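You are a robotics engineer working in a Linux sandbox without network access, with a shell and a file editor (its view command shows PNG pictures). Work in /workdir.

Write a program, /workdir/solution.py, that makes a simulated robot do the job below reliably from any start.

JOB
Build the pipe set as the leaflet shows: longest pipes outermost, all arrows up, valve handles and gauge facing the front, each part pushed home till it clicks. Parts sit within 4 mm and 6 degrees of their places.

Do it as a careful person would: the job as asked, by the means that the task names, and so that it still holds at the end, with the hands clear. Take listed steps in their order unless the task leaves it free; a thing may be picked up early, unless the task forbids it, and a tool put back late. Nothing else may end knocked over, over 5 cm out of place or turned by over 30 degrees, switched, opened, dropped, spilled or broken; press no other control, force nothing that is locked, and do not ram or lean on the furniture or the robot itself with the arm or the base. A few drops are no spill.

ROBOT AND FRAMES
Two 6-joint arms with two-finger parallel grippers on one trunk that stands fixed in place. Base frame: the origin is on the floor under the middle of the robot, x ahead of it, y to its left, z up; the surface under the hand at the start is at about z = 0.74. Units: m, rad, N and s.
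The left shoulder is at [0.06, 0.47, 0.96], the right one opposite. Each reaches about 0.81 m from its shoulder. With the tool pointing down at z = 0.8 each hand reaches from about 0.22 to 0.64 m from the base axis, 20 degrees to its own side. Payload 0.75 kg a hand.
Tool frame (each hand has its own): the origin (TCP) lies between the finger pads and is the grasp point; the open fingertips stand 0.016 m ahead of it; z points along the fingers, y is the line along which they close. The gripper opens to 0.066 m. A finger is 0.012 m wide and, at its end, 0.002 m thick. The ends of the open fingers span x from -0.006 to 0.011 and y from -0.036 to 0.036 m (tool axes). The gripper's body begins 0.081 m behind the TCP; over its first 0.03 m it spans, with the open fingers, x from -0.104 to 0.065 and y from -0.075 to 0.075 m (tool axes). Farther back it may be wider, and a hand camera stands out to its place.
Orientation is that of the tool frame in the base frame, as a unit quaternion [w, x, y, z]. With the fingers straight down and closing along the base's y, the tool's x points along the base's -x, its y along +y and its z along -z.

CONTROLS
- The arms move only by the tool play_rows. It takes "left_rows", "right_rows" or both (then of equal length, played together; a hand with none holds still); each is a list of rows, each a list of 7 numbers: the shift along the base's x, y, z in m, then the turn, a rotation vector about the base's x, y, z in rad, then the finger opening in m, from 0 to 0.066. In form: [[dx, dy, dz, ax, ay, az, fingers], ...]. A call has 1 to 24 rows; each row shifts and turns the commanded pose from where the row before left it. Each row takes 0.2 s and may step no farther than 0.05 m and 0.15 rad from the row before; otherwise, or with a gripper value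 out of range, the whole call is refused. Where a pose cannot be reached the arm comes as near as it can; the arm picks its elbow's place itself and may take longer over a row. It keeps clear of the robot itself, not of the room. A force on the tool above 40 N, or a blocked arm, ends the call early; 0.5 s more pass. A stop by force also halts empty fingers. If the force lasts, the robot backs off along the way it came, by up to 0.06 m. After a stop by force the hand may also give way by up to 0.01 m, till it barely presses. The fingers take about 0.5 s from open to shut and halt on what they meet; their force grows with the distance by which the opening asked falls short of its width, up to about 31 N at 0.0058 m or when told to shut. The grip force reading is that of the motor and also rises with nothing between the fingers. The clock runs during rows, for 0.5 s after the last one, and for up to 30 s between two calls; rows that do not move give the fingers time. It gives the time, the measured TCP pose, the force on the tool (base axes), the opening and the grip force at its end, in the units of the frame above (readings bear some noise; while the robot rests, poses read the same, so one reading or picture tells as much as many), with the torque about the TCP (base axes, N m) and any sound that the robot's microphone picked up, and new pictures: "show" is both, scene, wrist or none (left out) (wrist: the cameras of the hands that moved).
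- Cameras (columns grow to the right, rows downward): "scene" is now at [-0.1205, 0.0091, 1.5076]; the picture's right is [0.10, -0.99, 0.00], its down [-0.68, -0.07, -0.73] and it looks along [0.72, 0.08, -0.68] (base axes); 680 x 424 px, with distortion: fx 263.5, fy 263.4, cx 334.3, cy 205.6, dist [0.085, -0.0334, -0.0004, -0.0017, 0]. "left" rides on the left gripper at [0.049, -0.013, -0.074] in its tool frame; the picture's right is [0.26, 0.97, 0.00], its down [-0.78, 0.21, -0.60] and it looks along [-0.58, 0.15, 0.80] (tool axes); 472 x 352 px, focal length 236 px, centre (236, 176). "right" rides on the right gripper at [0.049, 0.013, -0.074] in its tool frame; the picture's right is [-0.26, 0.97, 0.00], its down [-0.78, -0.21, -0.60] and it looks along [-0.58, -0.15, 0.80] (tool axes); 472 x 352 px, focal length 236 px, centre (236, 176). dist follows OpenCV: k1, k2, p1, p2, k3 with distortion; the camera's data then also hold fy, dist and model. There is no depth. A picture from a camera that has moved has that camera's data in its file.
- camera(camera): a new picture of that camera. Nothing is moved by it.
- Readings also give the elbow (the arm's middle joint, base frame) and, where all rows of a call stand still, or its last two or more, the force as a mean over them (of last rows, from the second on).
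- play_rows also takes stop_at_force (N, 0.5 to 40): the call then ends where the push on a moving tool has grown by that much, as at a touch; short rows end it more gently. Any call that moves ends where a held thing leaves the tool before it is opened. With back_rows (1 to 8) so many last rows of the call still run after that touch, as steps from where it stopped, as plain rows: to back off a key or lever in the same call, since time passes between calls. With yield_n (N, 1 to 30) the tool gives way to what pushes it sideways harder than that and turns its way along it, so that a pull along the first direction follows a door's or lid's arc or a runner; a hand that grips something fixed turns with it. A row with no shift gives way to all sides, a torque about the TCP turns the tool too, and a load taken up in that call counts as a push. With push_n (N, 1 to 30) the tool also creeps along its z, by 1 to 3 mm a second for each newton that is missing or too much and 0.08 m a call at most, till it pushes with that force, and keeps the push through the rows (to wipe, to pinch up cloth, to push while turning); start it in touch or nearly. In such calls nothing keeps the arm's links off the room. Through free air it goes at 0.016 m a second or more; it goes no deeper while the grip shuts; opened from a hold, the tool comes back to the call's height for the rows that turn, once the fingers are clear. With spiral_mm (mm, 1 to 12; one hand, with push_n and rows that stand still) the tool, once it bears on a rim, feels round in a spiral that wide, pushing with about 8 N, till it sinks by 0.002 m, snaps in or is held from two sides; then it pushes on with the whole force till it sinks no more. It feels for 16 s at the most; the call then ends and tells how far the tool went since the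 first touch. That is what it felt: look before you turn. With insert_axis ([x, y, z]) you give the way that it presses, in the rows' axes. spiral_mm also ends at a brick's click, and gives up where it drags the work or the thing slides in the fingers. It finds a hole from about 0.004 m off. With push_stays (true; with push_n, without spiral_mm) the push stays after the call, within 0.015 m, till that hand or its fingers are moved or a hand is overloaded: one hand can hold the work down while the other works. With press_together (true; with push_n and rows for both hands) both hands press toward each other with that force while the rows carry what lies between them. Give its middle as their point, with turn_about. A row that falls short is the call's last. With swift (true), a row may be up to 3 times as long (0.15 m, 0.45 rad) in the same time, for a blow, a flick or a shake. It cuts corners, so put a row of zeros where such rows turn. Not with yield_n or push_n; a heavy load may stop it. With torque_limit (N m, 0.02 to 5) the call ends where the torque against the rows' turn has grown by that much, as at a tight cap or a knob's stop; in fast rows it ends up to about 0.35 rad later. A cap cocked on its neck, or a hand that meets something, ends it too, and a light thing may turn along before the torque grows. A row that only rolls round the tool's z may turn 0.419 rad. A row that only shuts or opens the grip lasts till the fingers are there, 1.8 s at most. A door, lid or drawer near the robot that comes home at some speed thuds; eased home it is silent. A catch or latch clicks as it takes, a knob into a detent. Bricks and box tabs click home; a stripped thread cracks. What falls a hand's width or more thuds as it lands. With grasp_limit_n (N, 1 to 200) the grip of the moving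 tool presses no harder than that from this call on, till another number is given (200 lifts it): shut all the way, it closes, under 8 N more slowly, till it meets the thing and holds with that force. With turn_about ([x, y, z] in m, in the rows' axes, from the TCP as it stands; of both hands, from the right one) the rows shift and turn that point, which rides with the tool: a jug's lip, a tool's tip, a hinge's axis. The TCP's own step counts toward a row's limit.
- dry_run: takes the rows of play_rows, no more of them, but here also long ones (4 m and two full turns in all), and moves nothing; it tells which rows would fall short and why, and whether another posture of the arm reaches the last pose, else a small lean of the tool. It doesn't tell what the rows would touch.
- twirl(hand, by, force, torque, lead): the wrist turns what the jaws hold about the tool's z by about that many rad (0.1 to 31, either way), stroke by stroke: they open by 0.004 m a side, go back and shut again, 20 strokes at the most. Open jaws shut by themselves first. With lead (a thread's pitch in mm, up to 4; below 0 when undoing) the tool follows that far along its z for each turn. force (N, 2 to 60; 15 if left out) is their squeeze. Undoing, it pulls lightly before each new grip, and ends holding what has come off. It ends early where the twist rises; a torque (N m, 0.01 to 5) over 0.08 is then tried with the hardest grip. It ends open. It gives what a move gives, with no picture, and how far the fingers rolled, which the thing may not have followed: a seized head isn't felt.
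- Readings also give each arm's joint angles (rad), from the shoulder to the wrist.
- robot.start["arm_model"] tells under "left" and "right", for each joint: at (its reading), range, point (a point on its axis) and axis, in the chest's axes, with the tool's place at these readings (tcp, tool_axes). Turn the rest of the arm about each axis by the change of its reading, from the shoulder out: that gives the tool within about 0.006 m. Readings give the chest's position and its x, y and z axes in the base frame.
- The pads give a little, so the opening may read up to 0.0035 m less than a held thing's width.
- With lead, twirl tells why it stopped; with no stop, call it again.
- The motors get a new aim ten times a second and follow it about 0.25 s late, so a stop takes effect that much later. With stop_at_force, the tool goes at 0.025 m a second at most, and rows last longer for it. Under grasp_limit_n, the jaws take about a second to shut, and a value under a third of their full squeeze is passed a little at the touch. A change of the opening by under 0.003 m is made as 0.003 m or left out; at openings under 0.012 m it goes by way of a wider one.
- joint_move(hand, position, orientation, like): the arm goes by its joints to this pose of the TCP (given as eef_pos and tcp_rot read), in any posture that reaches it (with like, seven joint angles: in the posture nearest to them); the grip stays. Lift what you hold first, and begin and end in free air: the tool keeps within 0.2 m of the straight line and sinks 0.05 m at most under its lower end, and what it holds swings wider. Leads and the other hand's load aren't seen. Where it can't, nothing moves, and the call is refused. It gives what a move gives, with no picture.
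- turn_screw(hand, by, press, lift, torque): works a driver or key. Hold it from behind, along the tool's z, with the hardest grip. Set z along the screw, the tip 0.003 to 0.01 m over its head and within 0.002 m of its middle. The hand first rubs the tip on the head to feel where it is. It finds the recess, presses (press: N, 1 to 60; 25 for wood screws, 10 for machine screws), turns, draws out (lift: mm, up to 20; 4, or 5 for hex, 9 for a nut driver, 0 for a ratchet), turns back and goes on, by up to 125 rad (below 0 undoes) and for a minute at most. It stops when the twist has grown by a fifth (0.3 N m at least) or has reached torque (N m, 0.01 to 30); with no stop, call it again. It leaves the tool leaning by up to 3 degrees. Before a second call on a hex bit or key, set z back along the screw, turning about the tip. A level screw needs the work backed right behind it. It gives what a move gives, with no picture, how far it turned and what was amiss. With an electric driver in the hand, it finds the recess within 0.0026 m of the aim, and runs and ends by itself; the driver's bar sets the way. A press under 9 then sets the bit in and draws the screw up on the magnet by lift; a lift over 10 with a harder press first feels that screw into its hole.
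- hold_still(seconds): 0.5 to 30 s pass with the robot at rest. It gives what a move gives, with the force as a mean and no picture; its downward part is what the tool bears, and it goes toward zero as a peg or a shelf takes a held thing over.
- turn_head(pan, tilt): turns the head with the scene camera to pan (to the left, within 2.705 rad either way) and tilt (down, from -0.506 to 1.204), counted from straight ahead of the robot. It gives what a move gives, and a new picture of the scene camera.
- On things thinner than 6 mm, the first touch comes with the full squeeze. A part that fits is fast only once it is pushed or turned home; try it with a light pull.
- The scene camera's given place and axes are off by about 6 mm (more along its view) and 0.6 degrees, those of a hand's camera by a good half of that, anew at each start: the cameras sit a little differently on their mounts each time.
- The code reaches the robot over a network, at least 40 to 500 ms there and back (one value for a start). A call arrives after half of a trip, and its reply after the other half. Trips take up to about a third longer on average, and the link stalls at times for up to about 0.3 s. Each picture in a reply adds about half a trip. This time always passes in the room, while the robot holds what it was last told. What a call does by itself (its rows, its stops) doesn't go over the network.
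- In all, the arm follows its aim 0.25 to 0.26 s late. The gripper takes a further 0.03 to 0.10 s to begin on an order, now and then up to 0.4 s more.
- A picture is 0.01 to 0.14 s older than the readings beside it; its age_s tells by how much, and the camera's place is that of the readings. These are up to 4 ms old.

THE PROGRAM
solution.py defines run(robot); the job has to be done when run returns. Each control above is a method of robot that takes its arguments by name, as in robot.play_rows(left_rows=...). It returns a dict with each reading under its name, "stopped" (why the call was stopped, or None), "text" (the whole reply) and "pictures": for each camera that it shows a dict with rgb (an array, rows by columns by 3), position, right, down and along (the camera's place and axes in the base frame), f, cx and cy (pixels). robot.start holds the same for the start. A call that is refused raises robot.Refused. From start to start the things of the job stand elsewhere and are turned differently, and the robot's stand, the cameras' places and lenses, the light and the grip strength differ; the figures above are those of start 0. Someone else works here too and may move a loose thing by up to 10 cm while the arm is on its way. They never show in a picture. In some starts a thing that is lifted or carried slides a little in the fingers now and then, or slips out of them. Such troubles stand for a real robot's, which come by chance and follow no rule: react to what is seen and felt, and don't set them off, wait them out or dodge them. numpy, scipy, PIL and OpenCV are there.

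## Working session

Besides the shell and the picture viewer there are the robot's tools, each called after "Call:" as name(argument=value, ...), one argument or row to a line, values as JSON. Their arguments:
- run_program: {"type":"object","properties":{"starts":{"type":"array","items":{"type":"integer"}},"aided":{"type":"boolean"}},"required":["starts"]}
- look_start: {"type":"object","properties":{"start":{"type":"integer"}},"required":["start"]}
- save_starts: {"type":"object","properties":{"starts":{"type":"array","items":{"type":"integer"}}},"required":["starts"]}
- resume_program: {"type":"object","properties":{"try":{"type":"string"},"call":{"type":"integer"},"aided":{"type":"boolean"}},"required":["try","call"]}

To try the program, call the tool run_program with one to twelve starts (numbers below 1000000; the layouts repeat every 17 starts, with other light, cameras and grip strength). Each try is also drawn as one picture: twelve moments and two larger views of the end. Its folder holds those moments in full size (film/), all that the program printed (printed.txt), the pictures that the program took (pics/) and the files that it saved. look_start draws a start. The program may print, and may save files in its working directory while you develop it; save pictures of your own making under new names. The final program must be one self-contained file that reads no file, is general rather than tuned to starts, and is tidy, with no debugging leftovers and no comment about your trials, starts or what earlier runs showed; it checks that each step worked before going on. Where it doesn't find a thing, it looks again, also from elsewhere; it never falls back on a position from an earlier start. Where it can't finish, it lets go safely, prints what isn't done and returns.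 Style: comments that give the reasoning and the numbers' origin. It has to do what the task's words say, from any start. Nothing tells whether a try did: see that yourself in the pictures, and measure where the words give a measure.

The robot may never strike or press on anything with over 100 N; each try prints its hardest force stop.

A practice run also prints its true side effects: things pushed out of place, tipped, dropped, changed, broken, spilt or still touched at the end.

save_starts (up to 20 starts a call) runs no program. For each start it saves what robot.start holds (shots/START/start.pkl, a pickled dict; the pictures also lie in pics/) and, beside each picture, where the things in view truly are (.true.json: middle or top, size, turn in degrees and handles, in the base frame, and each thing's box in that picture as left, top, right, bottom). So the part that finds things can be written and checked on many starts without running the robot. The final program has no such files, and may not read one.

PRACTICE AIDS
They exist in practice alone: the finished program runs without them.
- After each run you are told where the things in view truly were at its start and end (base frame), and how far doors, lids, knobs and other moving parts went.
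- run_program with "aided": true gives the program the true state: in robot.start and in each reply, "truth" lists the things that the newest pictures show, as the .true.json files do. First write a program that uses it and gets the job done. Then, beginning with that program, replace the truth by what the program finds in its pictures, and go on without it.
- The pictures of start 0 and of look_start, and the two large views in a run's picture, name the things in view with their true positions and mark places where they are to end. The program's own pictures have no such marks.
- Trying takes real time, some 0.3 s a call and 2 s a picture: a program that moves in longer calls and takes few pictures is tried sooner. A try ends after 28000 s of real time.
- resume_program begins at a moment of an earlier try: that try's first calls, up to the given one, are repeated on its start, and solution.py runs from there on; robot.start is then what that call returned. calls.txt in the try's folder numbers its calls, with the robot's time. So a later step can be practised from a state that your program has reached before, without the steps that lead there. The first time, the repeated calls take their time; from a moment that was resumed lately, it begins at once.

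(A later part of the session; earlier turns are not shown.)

```bash
cd /workdir/dev; sed -n 1,330p s/pa_work.py
```

```text
# ----------------------------------------------------------------------------------------------
# Picking up, setting down and pushing home.
# ----------------------------------------------------------------------------------------------

BACK = pose(-STAND_OFF * Z)
IN_HAND = leave([2.5, 1, 2.5], [3, 5, 3])  # the pads centre a part, but it may slide and swing between them
BETWEEN_ARMS = leave(3, 1.5)               # how far the two arms differ on where a thing is
NEAR = 4 * MM                              # the last gap between a part and what it goes in
ROLLS = np.outer([-1, 1], [8, 16, 30, 45, 60]).ravel()  # degrees; a fit finds a handle from about 10 off, a dial from 5
# A fitting clicks at 15 to 24 N, and the joints' friction takes up some of each push. The pads slide
# from about 20 N on, by 2 mm for each newton too many, so the steps are small there.
PUSHES, HARDEST_PUSH = (13, 17, *range(19, 32, 2), *range(34, 54, 4)), 31
FINGERTIP = np.array([8, 0, 16]) * MM  # the lowest corner of leaning fingers
PRESSING_OPENING = 13 * MM             # too wide for the tips to wedge in a bore, narrow enough for the plug's head


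def foot(part):
    return part.pose()[:3, 3]


def miss(part):
    """How far the part's foot is from home, and how it is turned, in the axes of its seat."""
    return twist_between(np.eye(4), inv(part.base.pose() @ part.seat) @ part.pose())


def tool_at(part, gap):
    """The pose of the holding hand that has the part so far above its home."""
    return part.base.pose() @ pose(gap * Z) @ part.seat @ inv(part.local)


def confirm(thing, tallies):
    """Make sure that a fit has found enough of the edges of a thing and of what sits in it."""
    tally = sum(tally for t, tally in tallies.items() if thing in t.lineage())
    LOG('      support', thing.name, tally.round(), tally[0] / (tally[1] + 1))  #D
    if gone(tally):
        raise Trouble("the %s is not where it was" % thing.name)


class Hands(World):
    def refit(self, views, part, freedom):
        """Fit a part from where it is thought to be and from around there, and keep the best.

        Each start has a handicap, in edge points. That of a roll is high: where a handle or dial is
        hidden, the roll that is known from earlier pictures should stand.
        """
        tried, before = [], part.local
        offsets = 2.4 * np.diag(freedom)[freedom >= leave(2, 4)]
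        starts = [(before, 0), *((moved(before, offset, np.zeros(3)), 4) for offset in (*offsets, *-offsets))]
        starts += [(before @ pose(R=spin(2, roll * DEG)), min(4 + abs(roll), 20)) for roll in ROLLS if part.wings]
        for start, handicap in starts:
            part.local = start
            tallies = fit(views, {part: freedom}, self.scene, 10, slack=dict.fromkeys(views, 0))
            found, due = tallies[part]
            tried.append((found - 0.35 * due - handicap, part.local, tallies))
        _, part.local, tallies = max(tried, key=lambda t: t[0])
        LOG('    refit', (apply(part.local, part.middle) - apply(before, part.middle)) / MM, twist_between(before, part.local)[3:] / DEG, np.round([t[0] for t in tried]), tallies[part].round())  #D
        return tallies

    def inspect(self, part):
        """Look closely at a part that is not held: is it still there, and which way round is it?"""
        T = part.pose()
        # From the side, so that its outline tells most, and with the handle or dial in view.
        views = self.look_at(apply(T, part.shape.points[::len(part.shape.points) // 40]), 0.09 + part.shape.radius, 2,
                             lambda d: np.exp(-2 * (d @ T[:3, 2]) ** 2) * (1.3 - part.front * d @ T[:3, 1]) * (d[:, 2] > 0.25))
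        if views:
            best_twin(views, part, self.scene, 8)
            confirm(part, fit(views, {part: self.freedom(part, 2, 3)}, self.scene, 4))
            if angle_between(T[:3, :3].ravel(), part.pose()[:3, :3].ravel()) > 0.3:
                part.clues = None
            turn_right_way(views, part, self.scene)
            self.stand_straight(part)
            LOG('    inspect', len(views), (part.centre() - apply(T, part.middle)) / MM, twist_between(T, part.pose())[3:] / DEG)  #D

    def grasp(self, part, move, freedom):
        """Shut the fingers on a part that rests. A last picture from the hand itself takes out the arm's own error."""
        arm = move.arm
        confirm(part, self.refit(self.pictures(arm), part, freedom))
        goal = part.pose() @ move.grip
        if norm(twist_between(move.place @ move.grip, goal)[3:]) > 20 * DEG:  # then there may be no room for the hand
            raise Trouble("the %s lies another way than planned" % part.name)
        arm.way_out, arm.release = goal @ BACK, move.opening
        self.straight(arm, goal @ pose(-0.03 * Z))
        self.straight(arm, goal, speed=0.01)
        self.settle(arm, goal)
        LOG('      at', twist_between(arm.T, goal) / leave(1, 1), arm.force)  #D
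        self.set_opening(arm, 0)
        LOG('      width', arm.width / MM, move.width / MM, arm.squeeze)  #D
        if abs(arm.width + 2 * MM - move.width) > 4 * MM:  # the pads give by about 2 mm
            raise Trouble("the fingers missed the " + part.name)
        arm.held, arm.fumbles, part.parent, part.local = part, 0, arm, inv(move.grip)

    def let_go(self, arm, parent, T):
        """Open the fingers and draw them back; the part is then in that thing, at that pose."""
        arm.held.attach(parent, T)
        arm.held, arm.way_out = None, arm.T @ BACK
        self.relax(arm)
        self.set_opening(arm, arm.release)
        self.back_off(arm)

    def back_off(self, arm):
        goal, arm.way_out = arm.way_out, None
        self.straight(arm, goal, speed=0.015)

    def look_in_hand(self, arm):
        self.refit(self.pictures(arm), arm.held, IN_HAND)

    def pick(self, part, move):
        arm = move.arm
        self.go(arm, joints_for(arm.side, move.place @ move.grip @ BACK), move.opening)
        self.grasp(part, move, self.freedom(part, 2, 1))
        arm.way_out = pose(move.rise * Z) @ arm.T
        self.back_off(arm)
        self.look_in_hand(arm)

    def take_over(self, part, move):
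        arm, giver = move.arm, self.other(move.arm)
        self.go(giver, joints_for(giver.side, move.place @ inv(part.local)))
        self.look_in_hand(giver)
        self.go(arm, joints_for(arm.side, part.pose() @ move.grip @ BACK), move.opening, park=False)
        local = part.local
        part.attach(self.table)  # for the taker it is a thing that rests in the air
        try:
            self.grasp(part, move, BETWEEN_ARMS)
        except Trouble:
            part.parent, part.local = giver, local
            raise
        arm.way_out = None
        self.let_go(giver, arm, part.pose())
        self.look_in_hand(arm)

    def set_down(self, part, move):
        arm, part.local = move.arm, inv(move.grip)
        self.go(arm, joints_for(arm.side, pose(LIFT * Z) @ move.place @ move.grip))
        self.look_in_hand(arm)
        goal = move.place @ inv(part.local)
        arm.way_out = arm.T
        self.straight(arm, pose(0.01 * Z) @ goal)
        self.straight(arm, pose(-4 * MM * Z) @ goal, speed=0.004)  # the soft joints make a touch of that
        LOG('    set down', twist_between(arm.T, goal) / leave(1, 1), arm.force)  #D
        self.let_go(arm, self.table, move.place)

    def watch(self, arm, part):
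        """Bring the other hand's camera to see the joint from another side. Gives the arms that look."""
        other, T = self.other(arm), part.pose()
        points = apply(T, np.vstack([part.shape.points[::len(part.shape.points) // 12],
                                     *(8 * MM * ring(1, 1) + z * Z for z in (0, -HOVER, -HOVER - 0.015))]))
        own = unit(apply(arm.T, arm.camera()[:3, 3]) - part.centre())
        # A hard push aims 3 cm beyond home, and the robot refuses an aim that is in the other arm.
        descent = joints_for(arm.side, pose(-np.linspace(0, part.travel + HOVER + 0.03, 4)[:, None] * Z) @ arm.T)

        def liking(d):
            across = 1.05 - (unit(d * [1, 1, 0]) @ unit(own * [1, 1, 0])) ** 2
            roll = np.clip(part.roll_sight(own @ T[:3, :3]) + part.roll_sight(d @ T[:3, :3]), 0.03, 0.6)
            return across * roll * np.exp(-((d[:, 2] - 0.3) / 0.45) ** 2) * (1.6 - part.front * d @ T[:3, 1])

        q, seen = self.viewpoint(other, points, 0.13, liking, descent)
        LOG('    watch', seen)  #D
        if seen < 0.3:
            return [arm]
        self.go(other, q, park=False)
        return [arm, other]

    def measure(self, views, part, freedom, board_shift):
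        """Fit the part and what it goes in. The first camera is taken as right, so its arm's error drops out."""
        board = part.base.lineage()[-2]
        free = {part: freedom, part.base: leave(0.4, 0.5), board: leave([1, 1, 0.7], [0.1, 0.1, 0.25]) * board_shift}
        before = {t: t.local for t in free}  #D
        tallies = fit(views, free, self.scene, 10, slack=dict(zip(views, (0, leave(2.5, 0.4)))))
        LOG('    measure', *[(np.r_[apply(t.local, t.middle) - apply(b, t.middle), twist_between(b, t.local)[3:]] / leave(1, 1), round(support(tallies[t]), 2)) for t, b in before.items()])  #D
        confirm(board, tallies)
        return tallies

    def line_up(self, arms, part):
        """From hovering over the seat, come down to a small gap, in line with it."""
        views = self.pictures(*arms)
        self.refit(views[:1], part, IN_HAND)
        self.measure(views, part, IN_HAND, 3)
        confirm(part, self.refit(views, part, IN_HAND))
        turn_right_way(views, part, self.scene)
        LOG('    miss', miss(part) / leave(1, 1))  #D
        if norm(miss(part)[3:]) > 25 * DEG:
            raise Trouble("the %s is held another way than planned" % part.name)
        for _ in range(4):
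            # Coming down to the gap leaves the joints' friction as it will be on the way in.
            self.straight(arms[0], tool_at(part, part.travel + 0.012), tool_at(part, part.travel + NEAR), speed=0.005)
            self.measure(self.pictures(*arms), part, IN_HAND, 1.5)
            LOG('    miss', miss(part) / leave(1, 1))  #D
            if norm(miss(part)[:2]) < 1.1 * MM and norm(miss(part)[3:]) < 1.5 * DEG:
                break

    def lower(self, arm, part):
        """Go down by stages. A socket's rim is met at once and a cover's lip 12 mm later, so check after each."""
        def down_to(gap):
            self.play({arm: arm.rows_along(paced(arm.side, arm.line(tool_at(part, gap)), 0.005))})
            LOG('    down', round(gap / MM), miss(part) / leave(1, 1), arm.force)  #D
            return miss(part)[2]

        circles = spin(2, np.arange(24) * 50 * DEG)[..., 0] * np.linspace(1, 4, 24)[:, None] - 4 * Z
        for aim, needed in part.travel - np.array([(9, 4), (22, 15 if part.travel > DEPTH * MM else 10)]) * MM:
            wiggles = 0
            while down_to(aim) > needed:
                if wiggles == 2:
                    raise Trouble("the %s caught on the rim" % part.name)
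                # Widening circles with a light touch let it slip in.
                self.play({arm: arm.rows_along(joints_for(arm.side, pose(circles * MM) @ tool_at(part, miss(part)[2])))})
                LOG('    wiggled', miss(part) / leave(1, 1), arm.force)  #D
                wiggles += 1
        down_to(0)

    def push(self, arm, home, point):
        """Push down on a point, harder each time, till the click. Well beyond home it is the pads that slide.

        Tells whether something bore the push.
        """
        q, borne = joints_for(arm.side, home), 0
        for force in PUSHES:
            if self.clicked or norm(arm.force) > HARDEST_PUSH or arm.T[2, 3] < home[2, 3] - 5 * MM:
                break
            self.play({arm: arm.rows_along([q] * 3, arm.give(-force * Z, point=point))})
            borne = max(borne, arm.force[2])
            LOG('    push', force, twist_between(home, arm.T) / leave(1, 1), arm.force)  #D
        return borne > PUSHES[0]

    def press(self, arm, part):
        """Push a part home with the fingertips on its top, which takes more than the pads' friction does."""
        crown, n = apply(part.pose(), part.crown), 1500
        R = tool_axes(RNG.uniform(-np.pi, np.pi, n), RNG.uniform(0, 1.2, n))
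        T = pose(crown - R @ FINGERTIP, R)
        Q = joints_for(arm.side, T)
        costs = awkwardness(Q, T) + norm((Q - arm.q) * JOINT_LEVERS)
        some, fingers = np.argsort(costs)[:200], np.full(200, PRESSING_OPENING)
        costs = costs[some] + tightness(self.space(arm, [part], []), T[some], fingers, fingers, np.full(200, 2 * HOVER))
        if np.isfinite(costs.min()):
            touch = T[some[costs.argmin()]]
            LOG('    press', costs.min(), joints_for(arm.side, touch))  #D
            self.go(arm, joints_for(arm.side, pose(2 * HOVER * Z) @ touch), arm.opening)
            self.set_opening(arm, PRESSING_OPENING)
            arm.way_out = arm.T
            self.straight(arm, pose(NEAR * Z) @ touch, speed=0.01)
            self.push(arm, touch, crown)
            self.back_off(arm)
            self.set_opening(arm, arm.release)

    def seat(self, part, move):
        arm, part.local = move.arm, inv(move.grip)
        self.go(arm, joints_for(arm.side, tool_at(part, part.travel + HOVER)))
        arms = self.watch(arm, part)
        arm.way_out = arm.T
        self.line_up(arms, part)
        self.clicked = False
        try:
            self.lower(arm, part)
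            borne = self.push(arm, tool_at(part, 0), foot(part))
            if not borne or part.crown is None:
                raise Trouble("the %s did not click" % part.name)
        except Trouble:
            if not self.clicked:  # once it has clicked it is fast, and pulling at it would lift the board
                raise
        try:
            self.let_go(arm, part.base, part.base.pose() @ part.seat)
            self.measure(self.pictures(*arms), part, leave([1, 1, 3], [2, 2, 4]), 3)
            part.off = miss(part)
            LOG('    check', miss(part) / leave(1, 1))  #D
            # A part that has clicked cannot be turned, so one that has turned too far is taken up anew.
            if not self.clicked and part.front * abs(part.off[5]) < 2.5 * DEG:
                self.press(arm, part)
        finally:
            if not self.clicked:
                part.attach(self.table)
        if not self.clicked:
            raise Trouble("the %s did not click" % part.name)

    def recover(self):
        """Find out what the hands still hold, and get them out of tight spots."""
        for arm in self.arms:
            if arm.held and arm.width < EMPTY:
                part, arm.held, self.focus = arm.held, None, arm.held.centre()
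                part.parent, part.local = self.table, None
        for arm in self.arms:
            if not arm.held and arm.opening <= PRESSING_OPENING:
                self.set_opening(arm, max(arm.release, arm.width + 0.012))
            if arm.way_out is not None:
                self.back_off(arm)


# ----------------------------------------------------------------------------------------------
# Deciding what to do next.
# ----------------------------------------------------------------------------------------------

HARD = 2.8             # a pick that costs more has little room for the hand, or is at the end of the arm's reach
COVER_LEAN = 46 * DEG  # fingers that are more level cannot take a cover from the table
SOCKET_REACH = 0.67    # about as far from a shoulder as such fingers get
SLIDE = leave([200, 200, 0], [0, 0, 25])


class Fitter(Hands):
    def __init__(self, robot):
        self.board, holders, self.parts = pipe_set()
        super().__init__(robot, [self.board, *holders, *self.parts])
        self.unsure = False  # whether the scene has to be looked at again before going on
        self.cleared = []    # the pairs of a part and a neighbour that has been moved for its sake
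        self.board_steps = 0

    @property
    def loose(self):
        return [part for part in self.parts if part.parent is self.table and part.local is not None]

    @contextmanager
    def supposing(self, places):
        """For the time being, have things in other places: {thing: (parent, pose there)}."""
        before = {thing: (thing.parent, thing.local) for thing in places}
        try:
            for thing, place in places.items():
                thing.parent, thing.local = place
            yield
        finally:
            for thing, place in before.items():
                thing.parent, thing.local = place

    def free_spots(self, part):
        """Places on the near side of the table with room for a part and a hand, well spread."""
        points = np.vstack([self.strange, *(apply(t.pose(), t.shape.points[::3]) for t in self.scene if t is not part)])
        grid = np.mgrid[0.27:0.48:0.02, -0.45:0.45:0.02].reshape(2, -1).T
        gap = tree_of(points[:, :2]).query(grid)[0] - norm(part.shape.points[:, :2]).max()
        worth, spots = np.where(gap > 0.02, np.minimum(gap, 0.07) - 0.08 * abs(grid[:, 1]) + 1, 0), []
        while worth.any() and len(spots) < 10:
            spots.append(np.r_[grid[worth.argmax()], 0])
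            worth[norm(grid - spots[-1][:2]) < 0.08] = 0
        return spots
```

```bash
cd /workdir/dev; sed -n 330,540p s/pa_work.py; cat s/pb_job.py
```

```text
    def rise(self, part):
        """How far a part must be lifted to come free; one that has dropped onto its seat has the farthest to go."""
        on_seat = norm(miss(part)[:2]) < 0.01 and abs(miss(part)[2]) < part.travel
        return max(LIFT, on_seat * (part.travel + HOVER - miss(part)[2]))

    def next_move(self, part, aside, daring=0):
        # Straight to its seat if that is easy; else by way of standing it up; else by way of laying it down, too.
        turns = spin(2, TURNS[::3])
        stages = [([], 0), (turns if part.front else turns[:1], 0), (turns @ spin(0, np.resize([-1, 1], 8) * np.pi / 2), 0)]
        if part.parent in self.arms:  # whatever the grip, fingers that point down can let go just over the table
            stages.append((tool_axes(TURNS[::3], 0) @ part.local[:3, :3], 0.012))
        for brush in np.array([0, 2, 4, 6]) * MM:
            spaces = [self.space(arm, [part], [], brush) for arm in self.arms]
            rests = [part.pose(), part.base.pose() @ part.seat]
            for ways, gap in stages[aside:]:
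                for spot, R in itertools.product(self.free_spots(part) if len(ways) else [], ways):
                    rests.append(self.table.local @ pose(spot + Z * (gap - (part.shape.points @ R[2]).min()), R))
                rises = np.r_[self.rise(part), part.travel + HOVER, [LIFT] * (len(rests) - 2)]
                planner = Planner(spaces, part, np.array(rests), rises, daring)
                if not planner.holder and np.isinf(planner.picking_cost()):
                    break
                move = planner.best_move(aside)
                if move.cost < (np.inf if len(ways) else SET_DOWN_COST + 3):
                    LOG('    brush', brush / MM) if brush else 0  #D
                    return move
        raise Trouble("neither hand can take the %s to its place" % part.name)

    def difficulty(self, part, without=(), margin=0, lean=np.pi):
        """What it costs to pick the part up, were those things not there; up to twice what counts as hard."""
        spaces = [self.space(arm, [part, *without], [], -margin) for arm in self.arms]
        return min(Planner(spaces, part, np.array([part.pose()] * 2), np.full(2, self.rise(part))).picking_cost(lean), 2 * HARD)

    def covers_difficulty(self):
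        """What it costs to put the covers on the long pipes, which of all steps needs the board nearest."""
        with self.supposing({part: (part.base, part.seat) for part in self.parts[:8]}):
            return max(self.difficulty(cover, self.loose, lean=COVER_LEAN) for cover in self.parts[6:8])

    def in_the_way(self, part):
        """A loose neighbour that makes it hard to pick the part up, and is itself easier to take."""
        cost = self.difficulty(part)
        for other in sorted(self.loose, key=lambda p: norm(p.centre() - part.centre()))[1:4] if cost > HARD else ():
            if (part, other) not in self.cleared and max(self.difficulty(part, [other]), self.difficulty(other)) < cost - 1:
                self.cleared.append((part, other))
                return other

    def better_board_place(self):
        """Where the board should go if a socket is out of reach or it bars the way to a part.

        Gives that pose, or None if it may stay, and the loose parts that are in its way.
        """
        board, now = self.board, self.board.pose()
        barred = [part for part in self.loose if self.difficulty(part, self.loose) > 1.8 * HARD
                  and self.difficulty(part, [*self.loose, board]) < 1.8 * HARD]
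        twists = np.vstack([np.zeros(6), RNG.uniform(-1, 1, (4000, 6)) * RNG.uniform(0, 1, (4000, 1)) * SLIDE])
        places = moved(now, twists, now[:3, 3])
        sockets = apply(places, [part.seat[:3, 3] for part in self.parts if part.base is board])
        reach = np.min([norm((sockets - shoulder)[..., :2]) for shoulder in SHOULDER.values()], 0).max(1)
        if not barred and reach[0] < SOCKET_REACH + 0.02 and self.covers_difficulty() < 0.7 * HARD:
            return None, []
        others = {t: apply(t.pose(), t.shape.points) for t in self.scene if board not in t.lineage()} | {None: self.strange}
        outlines = [p[thinned(p * [1, 1, 0], 8 * MM)] for p in others.values()]

        def gaps(twist):
            """The gap between the board, moved by that much, and each other thing, seen from above."""
            back = inv(moved(now, twist, now[:3, 3]))
            return np.array([(abs(apply(back, p)[:, :2]) - BOARD_HALF).max(1).min(initial=1) for p in outlines])

        least, tried = np.minimum(gaps(twists[0]) - MM, 8 * MM), []
        costs = 100 * np.maximum(reach - SOCKET_REACH, 0) + norm(twists * [8, 8, 0, 0, 0, 2])
        for k in np.argsort(costs + bool(barred) * RNG.uniform(0, 3, len(costs)) * (costs > costs[0])):
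            sweep = np.array([gaps(share * twists[k]) for share in (0.25, 0.5, 0.75, 1)])
            struck = (sweep < least).any(0)
            in_way = list(itertools.compress(others, struck))
            if set(in_way) <= set(self.loose) - set(barred):
                with self.supposing({board: (None, places[k])}):
                    picks = sum(self.difficulty(part, self.loose, 6 * MM) for part in barred)  # it won't land exactly
                    picks += self.covers_difficulty()
                tried.append((costs[k] + picks + np.exp(-sweep[-1, ~struck] / 0.015).sum() + len(in_way), k, in_way))
            if len(tried) > 80:
                break
        _, k, in_way = min(tried)
        LOG('  board', [p.name for p in barred], reach[0], np.array([t[0] for t in sorted(tried)[:4]]), twists[k] / leave(1, 1), reach[k], [p.name for p in in_way])  #D
        return places[k] if k else None, in_way

    def slide_board(self, goal):
        """Draw the board over the table by one of its inner sockets."""
        board, self.focus = self.board, self.board.centre()
        spaces = [self.space(arm, [board], []) for arm in self.arms]
        move = Planner(spaces, board, np.array([board.pose(), goal, goal]), np.zeros(3)).best_move(aside=True)
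        if np.isinf(move.cost):
            raise Trouble("neither hand can slide the board")
        arm = move.arm
        LOG('BOARD slide', arm.side, move.cost)  #D
        self.go(arm, joints_for(arm.side, move.place @ move.grip @ BACK), move.opening)
        self.grasp(board, move, RESTING)
        try:
            self.straight(arm, goal @ move.grip, speed=0.008)
            LOG('    slid', twist_between(arm.T, goal @ move.grip) / leave(1, 1), arm.force)  #D
        finally:
            self.let_go(arm, self.table, board.pose())
        self.unsure, self.focus = True, board.centre()

    def put_straight(self):
        """Undo what the last fit bent to suit one arm."""
        T = self.board.local
        self.board.local = pose(T[:3, 3] * [1, 1, 0], spin(2, np.arctan2(T[1, 0], T[0, 0])))
        for done in (part for part in self.parts if part.parent is part.base):
            done.local = done.seat
        for part in self.loose:
            self.stand_straight(part)

    def persist(self, step, *details):
        """Repeat a step till it tells that it is done. It is given the number of troubles that it has had."""
        troubles = 0
        for _ in range(30):
            try:
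                if self.board.local is not None:
                    self.put_straight()
                CHECK(self)  #D
                if self.unsure and self.scene:
                    self.recover()
                    self.search(self.focus)
                self.unsure = False
                if step(troubles, *details):
                    return
            except Trouble as trouble:
                LOG('TROUBLE', trouble)  #D
                self.unsure, troubles = True, troubles + 1
                for arm in self.arms:
                    arm.fumbles += 1
                if troubles > 7:
                    raise
                print("Looking again: %s." % trouble)
        raise Trouble("the work goes round in circles")

    def begin(self, troubles):
        """Survey the table; what is not found then is searched for."""
        if not self.scene:
            self.take_in(self.survey())
        self.unsure = len(self.scene) < len(self.things)
        return not self.unsure

    def place_board(self, troubles):
        """One step of bringing the board to where it leaves room and is within reach. After six it stays as it is."""
        goal, in_way = self.better_board_place()
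        self.board_steps += 1
        if goal is None or self.board_steps > 6:
            return True
        for part in in_way:
            self.persist(self.advance, part, True)
        if not in_way:
            self.slide_board(goal)
        return False

    def sort_out(self):
        """Before anything is built, see to it that each part can be taken when its turn comes."""
        # Of two covers of one colour, the one nearer to the outer pipe goes there.
        for inner, outer in itertools.combinations(self.parts, 2):
            if inner.shape is outer.shape:
                with self.supposing({outer.base: (self.board, outer.base.seat)}):
                    if norm(inner.centre() - outer.base.centre()) < norm(outer.centre() - outer.base.centre()):
                        inner.local, outer.local = outer.local, inner.local
        for k, part in enumerate(self.parts):
            with self.supposing({done: (done.base, done.seat) for done in self.parts[:k]}):
                later = self.difficulty(part, self.loose)
            if later > HARD and self.difficulty(part, self.loose) < later - 0.5:
                self.persist(self.advance, part, True)

    def advance(self, troubles, part, aside=False):
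        """One move of a part towards its seat, or aside to a free spot. Tells whether it has got there."""
        if part.parent is part.base:
            return True
        if part.parent is self.table:
            self.focus = part.centre()
            self.inspect(part)
            neighbour = not aside and self.in_the_way(part)
            if neighbour:
                self.persist(self.advance, neighbour, True)
                return False
        # A grip that has failed twice is given up: the part is set down and taken anew.
        move = self.next_move(part, aside or part.parent in self.arms and part.parent.fumbles == 2, 0.4 * troubles)
        T = move.place @ move.grip  #D
        LOG(part.name.upper(), 'ASIDE' * aside, move.kind, move.arm.side, move.cost, 'pitch', round(np.degrees(np.arctan2(-T[2, 0], -T[2, 2]))), 'at', apply(move.grip, [.003, 0, .004]) / MM, 'q', joints_for(move.arm.side, T))  #D
        self.focus = move.place[:3, 3]
        getattr(self, move.kind)(part, move)
        return aside and move.kind == "set_down"

    def build(self):
        self.persist(self.begin)
        self.persist(self.place_board)
        self.sort_out()
        for part in self.parts:
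            self.persist(self.advance, part)

    def withdraw(self):
        """Put down what is still held, and take both hands away from the work."""
        for arm in 4 * self.arms:  # a round that finds nothing left to do moves nothing
            with suppress(Trouble):
                self.recover()
                if arm.held:
                    self.set_down(arm.held, self.next_move(arm.held, aside=True))
                self.park(arm)
# ----------------------------------------------------------------------------------------------
# The job.
# ----------------------------------------------------------------------------------------------

NUT, WAIST = 29.4, 22  # across a fitting's ribbed nut, and across its body
COVER_FOOT = 22.5        # where a cover comes to rest, counted from the foot of its pipe
ROUND_Z, ROUND_X = spin(2, TURNS) @ Y, spin(0, TURNS) @ Y


def on_axis(lines, *rows):
    """Sites to grip on a part's own axis, from rows of height, width and cost."""
    return [((0, 0, height), lines, width, cost) for height, width, cost in rows]


def pipe(name, length, body, tape, base, seat):
    # The tape of the shortest pipes is in their middle, so only its arrows tell which end is up.
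    arrows = dict(flip=Y, signs=((-9, 9), (-9, 9), (length - 39.5, length - 33)))
    shape = Shape(pipe_solids(length, body, tape), **arrows if length < 90 else dict(twins=[np.pi * Y]))
    # Held near its middle, a pipe does not swing in the fingers.
    sites = on_axis([Y], *((h, 2 * PIPE_RADIUS, ((h - 0.6 * length) / 35) ** 2) for h in range(length - 12, 20, -11)))
    return Part(name, shape, tape, sites=sites, base=base, seat=pose(np.array(seat) * MM))


def top_of(thing):
    """Where, on its axis, the next part's foot comes to lie: a socket's depth below its top."""
    return np.array([0, 0, round(2 * thing.shape.centre[2] / MM) - DEPTH])


def pipe_set():
    """The board, the two holders, and the parts in the leaflet's order."""
    board = Part("board", Shape(board_solids(), [np.pi * Z]), front=True, flat=True,
                 sites=[((x, RUN_Y, RUN_Z + BEND - 18), ROUND_Z, NUT, 0) for x in (-PITCH / 2, PITCH / 2)])
    holders = [Thing("pipe stand", Shape(pipe_stand_solids()), flat=True),
               Thing("peg board", Shape(peg_board_solids(), [np.pi * Z]), flat=True)]

    def fitting(name, shape, key, base, sites, **more):
        return Part(name, shape, key, sites=sites, base=base, seat=pose(top_of(base) * MM), crown=2 * shape.centre * Z, **more)

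    risers = [pipe(name, length, body, tape, board, (x * PITCH, RUN_Y, RUN_Z + BEND - DEPTH))
              for name, length, body, tape, x in (
                  ("red taped copper pipe", 94, COPPER, RED, -0.5), ("blue taped copper pipe", 82, COPPER, BLUE, 0.5),
                  ("long copper pipe", 118, COPPER, RED, -1.5), ("long plastic pipe", 118, WHITE, BLUE, 1.5))]
    rings = {colour: Shape(cover_solids(colour), [np.pi * Y]) for colour in (RED, BLUE)}
    covers = [Part("collet cover on the " + riser.name, rings[riser.key], riser.key,
                   sites=on_axis([Y], (6, 29, 0), (8, 29, 0.2)), base=riser, seat=pose(COVER_FOOT * MM * Z),
                   travel=(top_of(riser)[2] + DEPTH - COVER_FOOT) * MM) for riser in risers]
    rolls = [a * DEG * Z for a in (-90, -60, -30, 30, 60, 90)]
    # Nuts are best held high, so that pads that slide in a push stay on them.
    body = on_axis(ROUND_Z, (16, NUT, 1.3), (20, NUT, 0.3), (38, WAIST, 0), (57, NUT, 1), (62, NUT, 0.2))
    body += [((0, -6.3, 38), [Y, -Y], 35.3, 1.5)]
    valves = [fitting(name, Shape(valve_solids(riser.key), rolls, Y), riser.key, riser, body, front=True, wings=[-Y])
              for name, riser in zip(("red service valve", "blue service valve"), risers)]
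    check = fitting("check valve", Shape(check_valve_solids(), flip=Y, signs=((-13, 13), (-13, 13), (42, 49))),
                    YELLOW, risers[2], on_axis([Y], (20, NUT, 0.3), (41, 25.2, 0), (68, NUT, 0.3)))
    # Held by its flat faces, the gauge squares up to the fingers.
    dial = Shape(gauge_solids(), rolls[1:], Z, ((-12, 12), (-14, -12), (65, 89)))
    sites = [((0, -1, height), [Y, -Y], 25, 0) for height in (70, 84)] + on_axis(ROUND_Z, (20, NUT, 1.5), (38, 22, 2.5))
    gauge = fitting("gauge", dial, YELLOW, risers[3], sites, front=True, wings=[X, -X])
    uppers = [pipe("red taped plastic pipe", 82, WHITE, RED, valves[0], top_of(valves[0])),
              pipe("blue taped plastic pipe", 94, WHITE, BLUE, valves[1], top_of(valves[1]))]
    plug = fitting("blanking plug", Shape(plug_solids(), [np.pi * Y]), GREY, check,
                   on_axis([Y], (38, 20, 0), (42, 20, 0.2), (16, 15, 0.5)) + on_axis([Z, -Z], (24, 48, 2)))
    # It is the red end of the link that clicks, and of a push on the blue half that end gets little.
    nuts = [((side * x, 0, z), lines, NUT, cost + 2 * (side > 0)) for side in (-1, 1)
            for x, z, lines, cost in ((23, BEND, ROUND_X, 0), (17, BEND, ROUND_X, 0.8), (45, 12, ROUND_Z, 2))]
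    bridge = fitting("test link", Shape(bridge_solids()), RED, uppers[0], nuts, front=True)
    bridge.seat[0, 3], bridge.crown[0] = PITCH / 2 * MM, -25 * MM
    return board, holders, [*risers, *covers, *valves, check, gauge, *uppers, plug, bridge]


def run(robot):
    fitter = Fitter(robot)
    try:
        fitter.build()
    except Trouble as trouble:
        print("Stopped: %s." % trouble)
    finally:
        fitter.withdraw()
    for part in fitter.parts:
        if part.parent is not part.base:
            print("Not done: the %s is not fitted." % part.name)
        elif part.off is not None and (norm(part.off[:3]) > 4 * MM or norm(part.off[3:]) > 6 * DEG):
            print("In doubt: the %s clicked, but looks %.0f mm and %.0f degrees off."
                  % (part.name, norm(part.off[:3]) / MM, norm(part.off[3:]) / DEG))
    print("%d of %d parts have clicked home." % (sum(p.parent is p.base for p in fitter.parts), len(fitter.parts)))
```

```bash
cd /workdir/dev; cat s/p1_maths.py s/p3_arms.py
```

```text
"""Builds the push-fit pipe set of the leaflet with two soft arms and their hand cameras.

1. Both hands look over the table. The pictures calibrate the arms and show where everything is.
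2. If the board bars the way to a part, or its sockets are out of reach, it is drawn aside.
3. Each part, in the leaflet's order, is looked at closely, picked up, passed to the other hand or
   set down where its grip has to change, lined up under both cameras and pushed till it clicks.
4. After any trouble the hands back off, the place is looked at again and the step is planned anew.
"""
import itertools
import re
from contextlib import contextmanager, suppress
from dataclasses import dataclass
from functools import cached_property

import cv2
import numpy as np
from scipy.ndimage import binary_erosion
from scipy.sparse.csgraph import dijkstra
from scipy.spatial import ConvexHull, cKDTree
from scipy.spatial.transform import Rotation

# ----------------------------------------------------------------------------------------------
# Poses. A pose is a 4 x 4 matrix; the helpers also take stacks of them. Units: m, rad, N.
# ----------------------------------------------------------------------------------------------

MM, DEG = 1e-3, np.pi / 180
X, Y, Z = np.eye(3)
RNG = np.random.default_rng(0)
LOG = CHECK = lambda *a: None  #D


def norm(v):
    return np.linalg.norm(v, axis=-1)


def unit(v):
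    return v / (norm(v)[..., None] + 1e-12)


def rot(v):
    """Rotation vector to matrix."""
    v = np.asarray(v, float)
    return Rotation.from_rotvec(v.reshape(-1, 3)).as_matrix().reshape(v.shape + (3,))


def rotvec(R):
    return Rotation.from_matrix(R.reshape(-1, 3, 3)).as_rotvec().reshape(R.shape[:-1])


def spin(axis, angle):
    """Rotation about the coordinate axis number 0, 1 or 2."""
    R = np.zeros(np.shape(angle) + (3, 3))
    j, k = (axis + 1) % 3, (axis + 2) % 3
    R[..., axis, axis] = 1
    R[..., j, j] = R[..., k, k] = np.cos(angle)
    R[..., k, j] = np.sin(angle)
    R[..., j, k] = -R[..., k, j]
    return R


def along(axis):
    """A rotation that takes z to the given direction."""
    z = unit(np.asarray(axis, float))
    x = unit(np.cross(Y if abs(z[1]) < 0.9 else Z, z))
    return np.column_stack([x, np.cross(z, x), z])


def pose(p=(0, 0, 0), R=np.eye(3)):
    T = np.zeros(np.broadcast_shapes(np.shape(p)[:-1], np.shape(R)[:-2]) + (4, 4))
    T[..., :3, :3], T[..., :3, 3], T[..., 3, 3] = R, p, 1
    return T


def inv(T):
    R = np.swapaxes(T[..., :3, :3], -1, -2)
    return pose(-(R @ T[..., :3, 3:])[..., 0], R)


def apply(T, points):
    """Points of a frame in its parent frame; a stack of poses gives a stack of point sets."""
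    points = np.asarray(points)
    shift = T[..., None, :3, 3] if points.ndim > 1 else T[..., :3, 3]
    return points @ np.swapaxes(T[..., :3, :3], -1, -2) + shift


def moved(T, twist, pivot):
    """T shifted by twist[:3] and turned by twist[3:] about the pivot, all in the parent frame."""
    R = rot(twist[..., 3:])
    return pose(pivot + twist[..., :3] - (R @ pivot[..., None])[..., 0], R) @ T


def angle_between(a, b):
    return np.arccos(np.clip((unit(a) * unit(b)).sum(-1), -1, 1))


def turn_between(a, b):
    """The least turn, as a rotation vector, that takes direction a to b."""
    return unit(np.cross(a, b)) * angle_between(a, b)[..., None]


def thinned(points, gap):
    """Indices that keep one point in each cube of that size."""
    return np.unique(np.floor(points / gap).astype(int) @ [1, 1 << 20, 1 << 40], return_index=True)[1]


# ----------------------------------------------------------------------------------------------
# Kinematics. The lengths and ranges are those of robot.start["arm_model"]. Joints: waist,
# shoulder, elbow, forearm roll, wrist pitch, hand roll.
# ----------------------------------------------------------------------------------------------

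SHOULDER = {"left": np.array([0.06, 0.47, 0.96]), "right": np.array([0.06, -0.47, 0.96])}
UPPER_ARM, FOREARM, HAND = np.array([0.06, 0, 0.3]), 0.3, 0.1997
FLANGE_TO_TOOL = spin(1, np.pi / 2)
# Rows are Cartesian, and the arm tracks them badly with a straight wrist or elbow. So the wrist
# pitch stays on its positive side and the elbow a little bent.
Q_LOW = np.array([-1.7, -1.5, 0.42, -2.9, 0.30, -2.9])
Q_HIGH = np.array([1.7, 1.23, 2.95, 2.9, 2.10, 2.9])


def chain(side, q):
    """A point on each joint's axis, the axes, and the tool pose."""
    q = np.moveaxis(np.asarray(q), -1, 0)
    R, frames = np.eye(3), []
    for axis, angle in zip((2, 1, 1, 0, 1, 0), (q[0], q[1], q[2] - np.pi / 2, q[3], q[4], q[5])):
        R = R @ spin(axis, angle)
        frames.append((R, R[..., axis]))
    elbow = SHOULDER[side] + frames[1][0] @ UPPER_ARM
    wrist = elbow + FOREARM * frames[3][1]
    shoulder = np.broadcast_to(SHOULDER[side], elbow.shape)
    return (np.stack([shoulder, shoulder, elbow, wrist, wrist, wrist], -2),
            np.stack([axis for _, axis in frames], -2),
            pose(wrist + HAND * R[..., 0], R @ FLANGE_TO_TOOL))


def tool_pose(side, q):
    return chain(side, q)[2]


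def jacobian(side, q, point=None):
    """How a point of the tool (the TCP if none is given) shifts and turns with each joint."""
    origins, axes, T = chain(side, q)
    lever = (T[:3, 3] if point is None else point) - origins
    return np.hstack([np.cross(axes, lever), axes]).T


def joints_for(side, T):
    """Inverse kinematics, elbow up. Beyond reach the elbow comes out straight, so out of range."""
    R = T[..., :3, :3] @ FLANGE_TO_TOOL.T
    w = T[..., :3, 3] - HAND * R[..., 0] - SHOULDER[side]
    a, b, d = norm(UPPER_ARM), FOREARM, norm(w)
    waist = np.arctan2(w[..., 1], w[..., 0])
    lean = np.arccos(w[..., 2] / d) - np.arccos(np.clip((a * a + d * d - b * b) / (2 * a * d), -1, 1))
    shoulder = lean - np.arctan2(UPPER_ARM[0], UPPER_ARM[2])
    elbow = lean + np.arccos(np.clip((d * d - a * a - b * b) / (2 * a * b), -1, 1)) - shoulder
    M = np.swapaxes(spin(2, waist) @ spin(1, shoulder + elbow - np.pi / 2), -1, -2) @ R
    return np.stack([waist, shoulder, elbow, np.arctan2(M[..., 1, 0], -M[..., 2, 0]),
                     np.arccos(np.clip(M[..., 0, 0], -1, 1)), np.arctan2(M[..., 0, 1], M[..., 0, 2])], -1)


def leeway(q):
    """How far the nearest joint is from the end of its range; below 0 the pose is out of reach."""
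    return np.minimum(q - Q_LOW, Q_HIGH - q).min(-1)


def tool_axes(azimuth, pitch):
    """Fingers leaning from straight down by pitch towards the azimuth, closing level, camera below."""
    return spin(2, azimuth) @ spin(1, np.pi - np.asarray(pitch))
# ----------------------------------------------------------------------------------------------
# The arms. Paths are planned in true joint angles and sent as rows that make up for the joints'
# offsets, sag and friction.
# ----------------------------------------------------------------------------------------------

WIDE, EMPTY = 0.066, 0.005  # finger openings; no part is thinner than 13 mm
# Fitted to where the joints come to rest after moves in free air. A joint stops short of its aim
# by its sag and by its band of friction; the second rows are per N m of the arm's own weight on it.
# The bands are taken on the low side, so that corrections close in rather than swing.
SAG = np.array([(0, -3, -3.5, -1, -0.5, 0), (0, -2.4, -1.2, -12.5, -11.6, -8.9)]) * 1e-3
BAND = np.array([(4.2, 1.5, 6, 1.5, 1, 3), (0, 1.35, 0, 2, 0, 0)]) * 1e-3
STIFFNESS = np.array([90, 205, 215, 40, 95, 20])  # N m / rad
# The most that is planned for one row: two thirds of the limits, which leaves room for the above.
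ROW_SHIFT, ROW_TURN = 0.034, 0.11


class Trouble(Exception):
    """A step did not go as planned; the caller looks again and tries anew."""


def from_quaternion(q):
    return Rotation.from_quat(np.roll(q, -1)).as_matrix()


def twist_between(A, B):
    """Shift and turn, in base axes, that take pose A to pose B."""
    return np.concatenate([B[..., :3, 3] - A[..., :3, 3],
                           rotvec(B[..., :3, :3] @ np.swapaxes(A[..., :3, :3], -1, -2))], -1)


def lag(side, q, going=0):
    """How far each joint's aim must lie from q, for joints that are going up (1), down (-1) or neither."""
    origins, axes, T = chain(side, q)
    # Rough masses of the upper arm, the forearm and the hand, and how many joints bear each.
    lumps = ((0.8, origins[1:3].mean(0), 2), (0.7, origins[2:4].mean(0), 3), (0.9, apply(T, (-0.015, 0, -0.12)), 6))
    weight = sum((np.cross(at - origins, -9.8 * mass * Z) * axes).sum(1) * (np.arange(6) < n) for mass, at, n in lumps)
    return SAG[0] + SAG[1] * weight + going * (BAND[0] + BAND[1] * abs(weight))


class Arm:
    def __init__(self, side, reply):
        self.side = side
        self.signs = np.array([-1, 1, 1, -1, 1, -1]) if side == "left" else np.ones(6)  # it reads mirrored
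        self.errors = np.zeros(12)  # of the six joint readings, then of the camera's mount
        self.opening, self.held, self.palette = WIDE, None, Palette()
        self.release = WIDE  # the opening that lets go of what it holds
        self.fumbles = 0     # the troubles since it last took hold of something
        self.way_out = None  # while it is in a tight spot: the pose to which it backs off
        self.read(reply)
        picture = reply["pictures"][side]
        axes = rot(rotvec(np.column_stack([picture[k] for k in ("right", "down", "along")])))
        self.mount = inv(tool_pose(side, self.reading)) @ pose(picture["position"], axes)
        self.assume(self.reading + lag(side, self.q))

    def read(self, reply):
        q = np.delete(reply[self.side + "_joint angles"], 2) * self.signs
        T = pose(reply[self.side + "_eef_pos"], from_quaternion(reply[self.side + "_tcp_rot"]))
        # The angles are rounded to 1 mrad but the position to 0.1 mm, so that sharpens them.
        weight = 1 / np.repeat([1e-4, 1e-3, 5e-4], [3, 3, 6])
        A = np.vstack([jacobian(self.side, q), np.eye(6)]) * weight[:, None]
        b = np.r_[twist_between(tool_pose(self.side, q), T), np.zeros(6)] * weight
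        self.reading = q + np.linalg.lstsq(A, b, rcond=None)[0]
        self.force = np.array(reply.get(self.side + "_mean force", reply[self.side + "_ft_force"]))
        self.torque = np.array(reply[self.side + "_torque"])
        self.width = reply[self.side + "_gripper_width"]
        self.squeeze = reply[self.side + "_gripper_force"]  #D

    @property
    def q(self):
        return self.reading + self.errors[:6]

    @property
    def T(self):
        return tool_pose(self.side, self.q)

    def camera(self):
        """The camera's pose in the tool frame."""
        return moved(self.mount, self.errors[6:], self.mount[:3, 3])

    def assume(self, aim):
        """Take this as the motors' aim, from which the next rows count."""
        self.aim, self.bias, self.going = aim, np.zeros(6), np.zeros(6)
        self.adrift = False  # whether the aim has been lost track of

    def break_off(self, unplayed, stopped):
        """Work out roughly where the aim is: at the last row that was played or, after a stop, where the torques tell."""
        T = tool_pose(self.side, self.aim)
        for row in np.array(unplayed)[::-1]:
            T = moved(T, -row[:6], T[:3, 3])
        self.aim, self.adrift = joints_for(self.side, T), True
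        if stopped:
            self.aim = self.reading + lag(self.side, self.q) - self.give(self.force, self.torque)

    def give(self, force, torque=(0, 0, 0), point=None):
        """How far the joints' aim must lie ahead for the tool to press that hard."""
        return jacobian(self.side, self.q, point).T @ np.r_[force, torque] / STIFFNESS

    def rows_to(self, aim):
        n = 1
        while True:
            T = tool_pose(self.side, np.linspace(self.aim, aim, n + 1))
            steps = twist_between(T[:-1], T[1:])
            if norm(steps[:, :3]).max() < 0.049 and norm(steps[:, 3:]).max() < 0.148:
                self.aim = aim
                return [[*map(float, step), self.opening] for step in steps]
            n += 1

    def rows_along(self, path, loads=0):
        """Rows through the path's joint angles, each joint aimed ahead in the way that it is going."""
        rows, turned_at = [], self.q
        for q, load in zip(path, np.broadcast_to(loads, np.shape(path))):
            moves = abs(q - turned_at) > 0.7e-3
            self.going = np.where(moves, np.sign(q - turned_at), self.going)
            turned_at = np.where(moves, q, turned_at)
            rows += self.rows_to(q - self.errors[:6] + lag(self.side, q, self.going) + self.bias + load)
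        return rows

    def learn(self, wanted):
        """Allow from now on for half of what a move in free air missed by."""
        self.bias = np.clip(self.bias + np.clip(0.5 * (wanted - self.q), -0.004, 0.004), -0.02, 0.02)

    def rest(self, n):
        return [[0, 0, 0, 0, 0, 0, self.opening]] * n

    def line(self, *poses):
        """Joint angles along straight lines from here through the poses."""
        T = [self.T]
        for B in poses:
            A, step = T[-1], twist_between(T[-1], B)
            share = np.linspace(0, 1, int(norm(step[:3]) / 0.005) + 3)[1:, None]
            T += list(moved(A, share * step, A[:3, 3]))
        Q = joints_for(self.side, np.array(T))
        if leeway(Q[1:]).min() < min(leeway(self.q), 0) - 0.12 or abs(np.diff(Q, axis=0)).max() > 0.6:
            raise Trouble("the %s arm cannot reach along that line" % self.side)
        return Q


def paced(side, Q, row_shift=ROW_SHIFT):
    """One point of a finely divided joint path for each row, easing in and out."""
    T = tool_pose(side, Q)
    steps = twist_between(T[:-1], T[1:])
    rows = np.max([norm(steps[:, :3]) / row_shift, norm(steps[:, 3:]) / ROW_TURN,
                   abs(np.diff(Q, axis=0)).max(1) / 0.16], 0) + 1e-6
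    done = np.r_[0, np.cumsum(rows)]
    n = int(np.ceil(done[-1])) + 2
    speed = np.minimum(np.minimum(np.arange(n), np.arange(n)[::-1]) + 1, 3)
    at = np.cumsum(speed) / speed.sum() * done[-1]
    return np.column_stack([np.interp(at, done, column) for column in Q.T])


class Rig:
    """The robot, with the state of both arms."""

    def __init__(self, robot):
        self.robot = robot
        self.arms = [Arm(side, robot.start) for side in SHOULDER]
        self.clicked = False

    def other(self, arm):
        return self.arms[arm is self.arms[0]]

    def note(self, reply):
        for arm in self.arms:
            arm.read(reply)
        self.clicked |= any(sound in str(reply.get("heard")) for sound in ("snap", "click"))
        LOG('      heard', reply["heard"]) if reply.get("heard") else 0  #D
        return reply

    def play(self, rows, **options):
        """Play rows ({arm: rows}) in as few calls as may be."""
        n = max(map(len, rows.values()))
        rows = {arm: its + arm.rest(n - len(its)) for arm, its in rows.items()}
        for part in np.array_split(np.arange(n), -(-n // 24)):
            begin, end, stopped = part[0], part[-1] + 1, None
            try:
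                sent = {arm.side + "_rows": its[begin:end] for arm, its in rows.items()}
                reply = self.note(self.robot.play_rows(**sent, **options))
                stopped, short = reply["stopped"], re.search(r"row (\d+).*short by", reply["text"])
                problem, end = ("a row fell short", begin + int(short[1])) if short else (stopped, end)
            except self.robot.Refused as refusal:
                problem, end = str(refusal), begin
            if any(arm.held and arm.width < EMPTY for arm in self.arms):
                problem = "the part has slipped out"
            if problem:
                for arm, its in rows.items():
                    arm.break_off(its[end:], stopped)
                raise Trouble(problem)
        return reply

    def follow(self, paths):
        """Move through free air along paced paths ({arm: path})."""
        self.play({arm: arm.rows_along(path) + arm.rest(1) for arm, path in paths.items()})
        for arm, path in paths.items():
            arm.learn(path[-1])

    def straight(self, arm, *poses, speed=0.02):
        self.follow({arm: paced(arm.side, arm.line(*poses), speed)})

    def settle(self, arm, goal):
        """Small moves, till the tool is about as near to its goal as friction allows, or rests on something."""
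        for _ in range(3):
            if arm.force[2] > 10:  # in free air, friction makes it read up to 7 N
                return self.relax(arm)
            if norm(goal[:3, 3] - arm.T[:3, 3]) < 1.2 * MM:
                return
            self.follow({arm: np.tile(arm.line(goal)[-1], (3, 1))})

    def relax(self, arm):
        """Aim the motors at where the joints are, so that the tool stops pressing."""
        arm.going = np.zeros(6)
        self.play({arm: arm.rows_along([arm.q]) + arm.rest(1)})

    def set_opening(self, arm, opening):
        arm.opening = float(np.clip(opening, 0, WIDE))
        self.play({arm: arm.rest(2)})

    def jump(self, arm, q):
        """A joint move. Unlike rows it names a pose outright, so the aim is known exactly after it."""
        aim = q - arm.errors[:6] + lag(arm.side, q)
        T = tool_pose(arm.side, aim)
        try:
            self.note(self.robot.joint_move(
                hand=arm.side, position=T[:3, 3].tolist(), like=np.insert(aim * arm.signs, 2, 0).tolist(),
                orientation=np.roll(Rotation.from_matrix(T[:3, :3]).as_quat(), 1).tolist()))
            arm.assume(aim)
        except self.robot.Refused:
            self.follow({arm: paced(arm.side, np.linspace(arm.q, q, 20))})

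    def pictures(self, *arms):
        """Views of these arms' cameras, all from the same moment."""
        reply = self.play({arm: arm.rest(1) for arm in arms}, show="wrist")
        return [View(reply["pictures"][arm.side], arm, self.other(arm)) for arm in arms]
```

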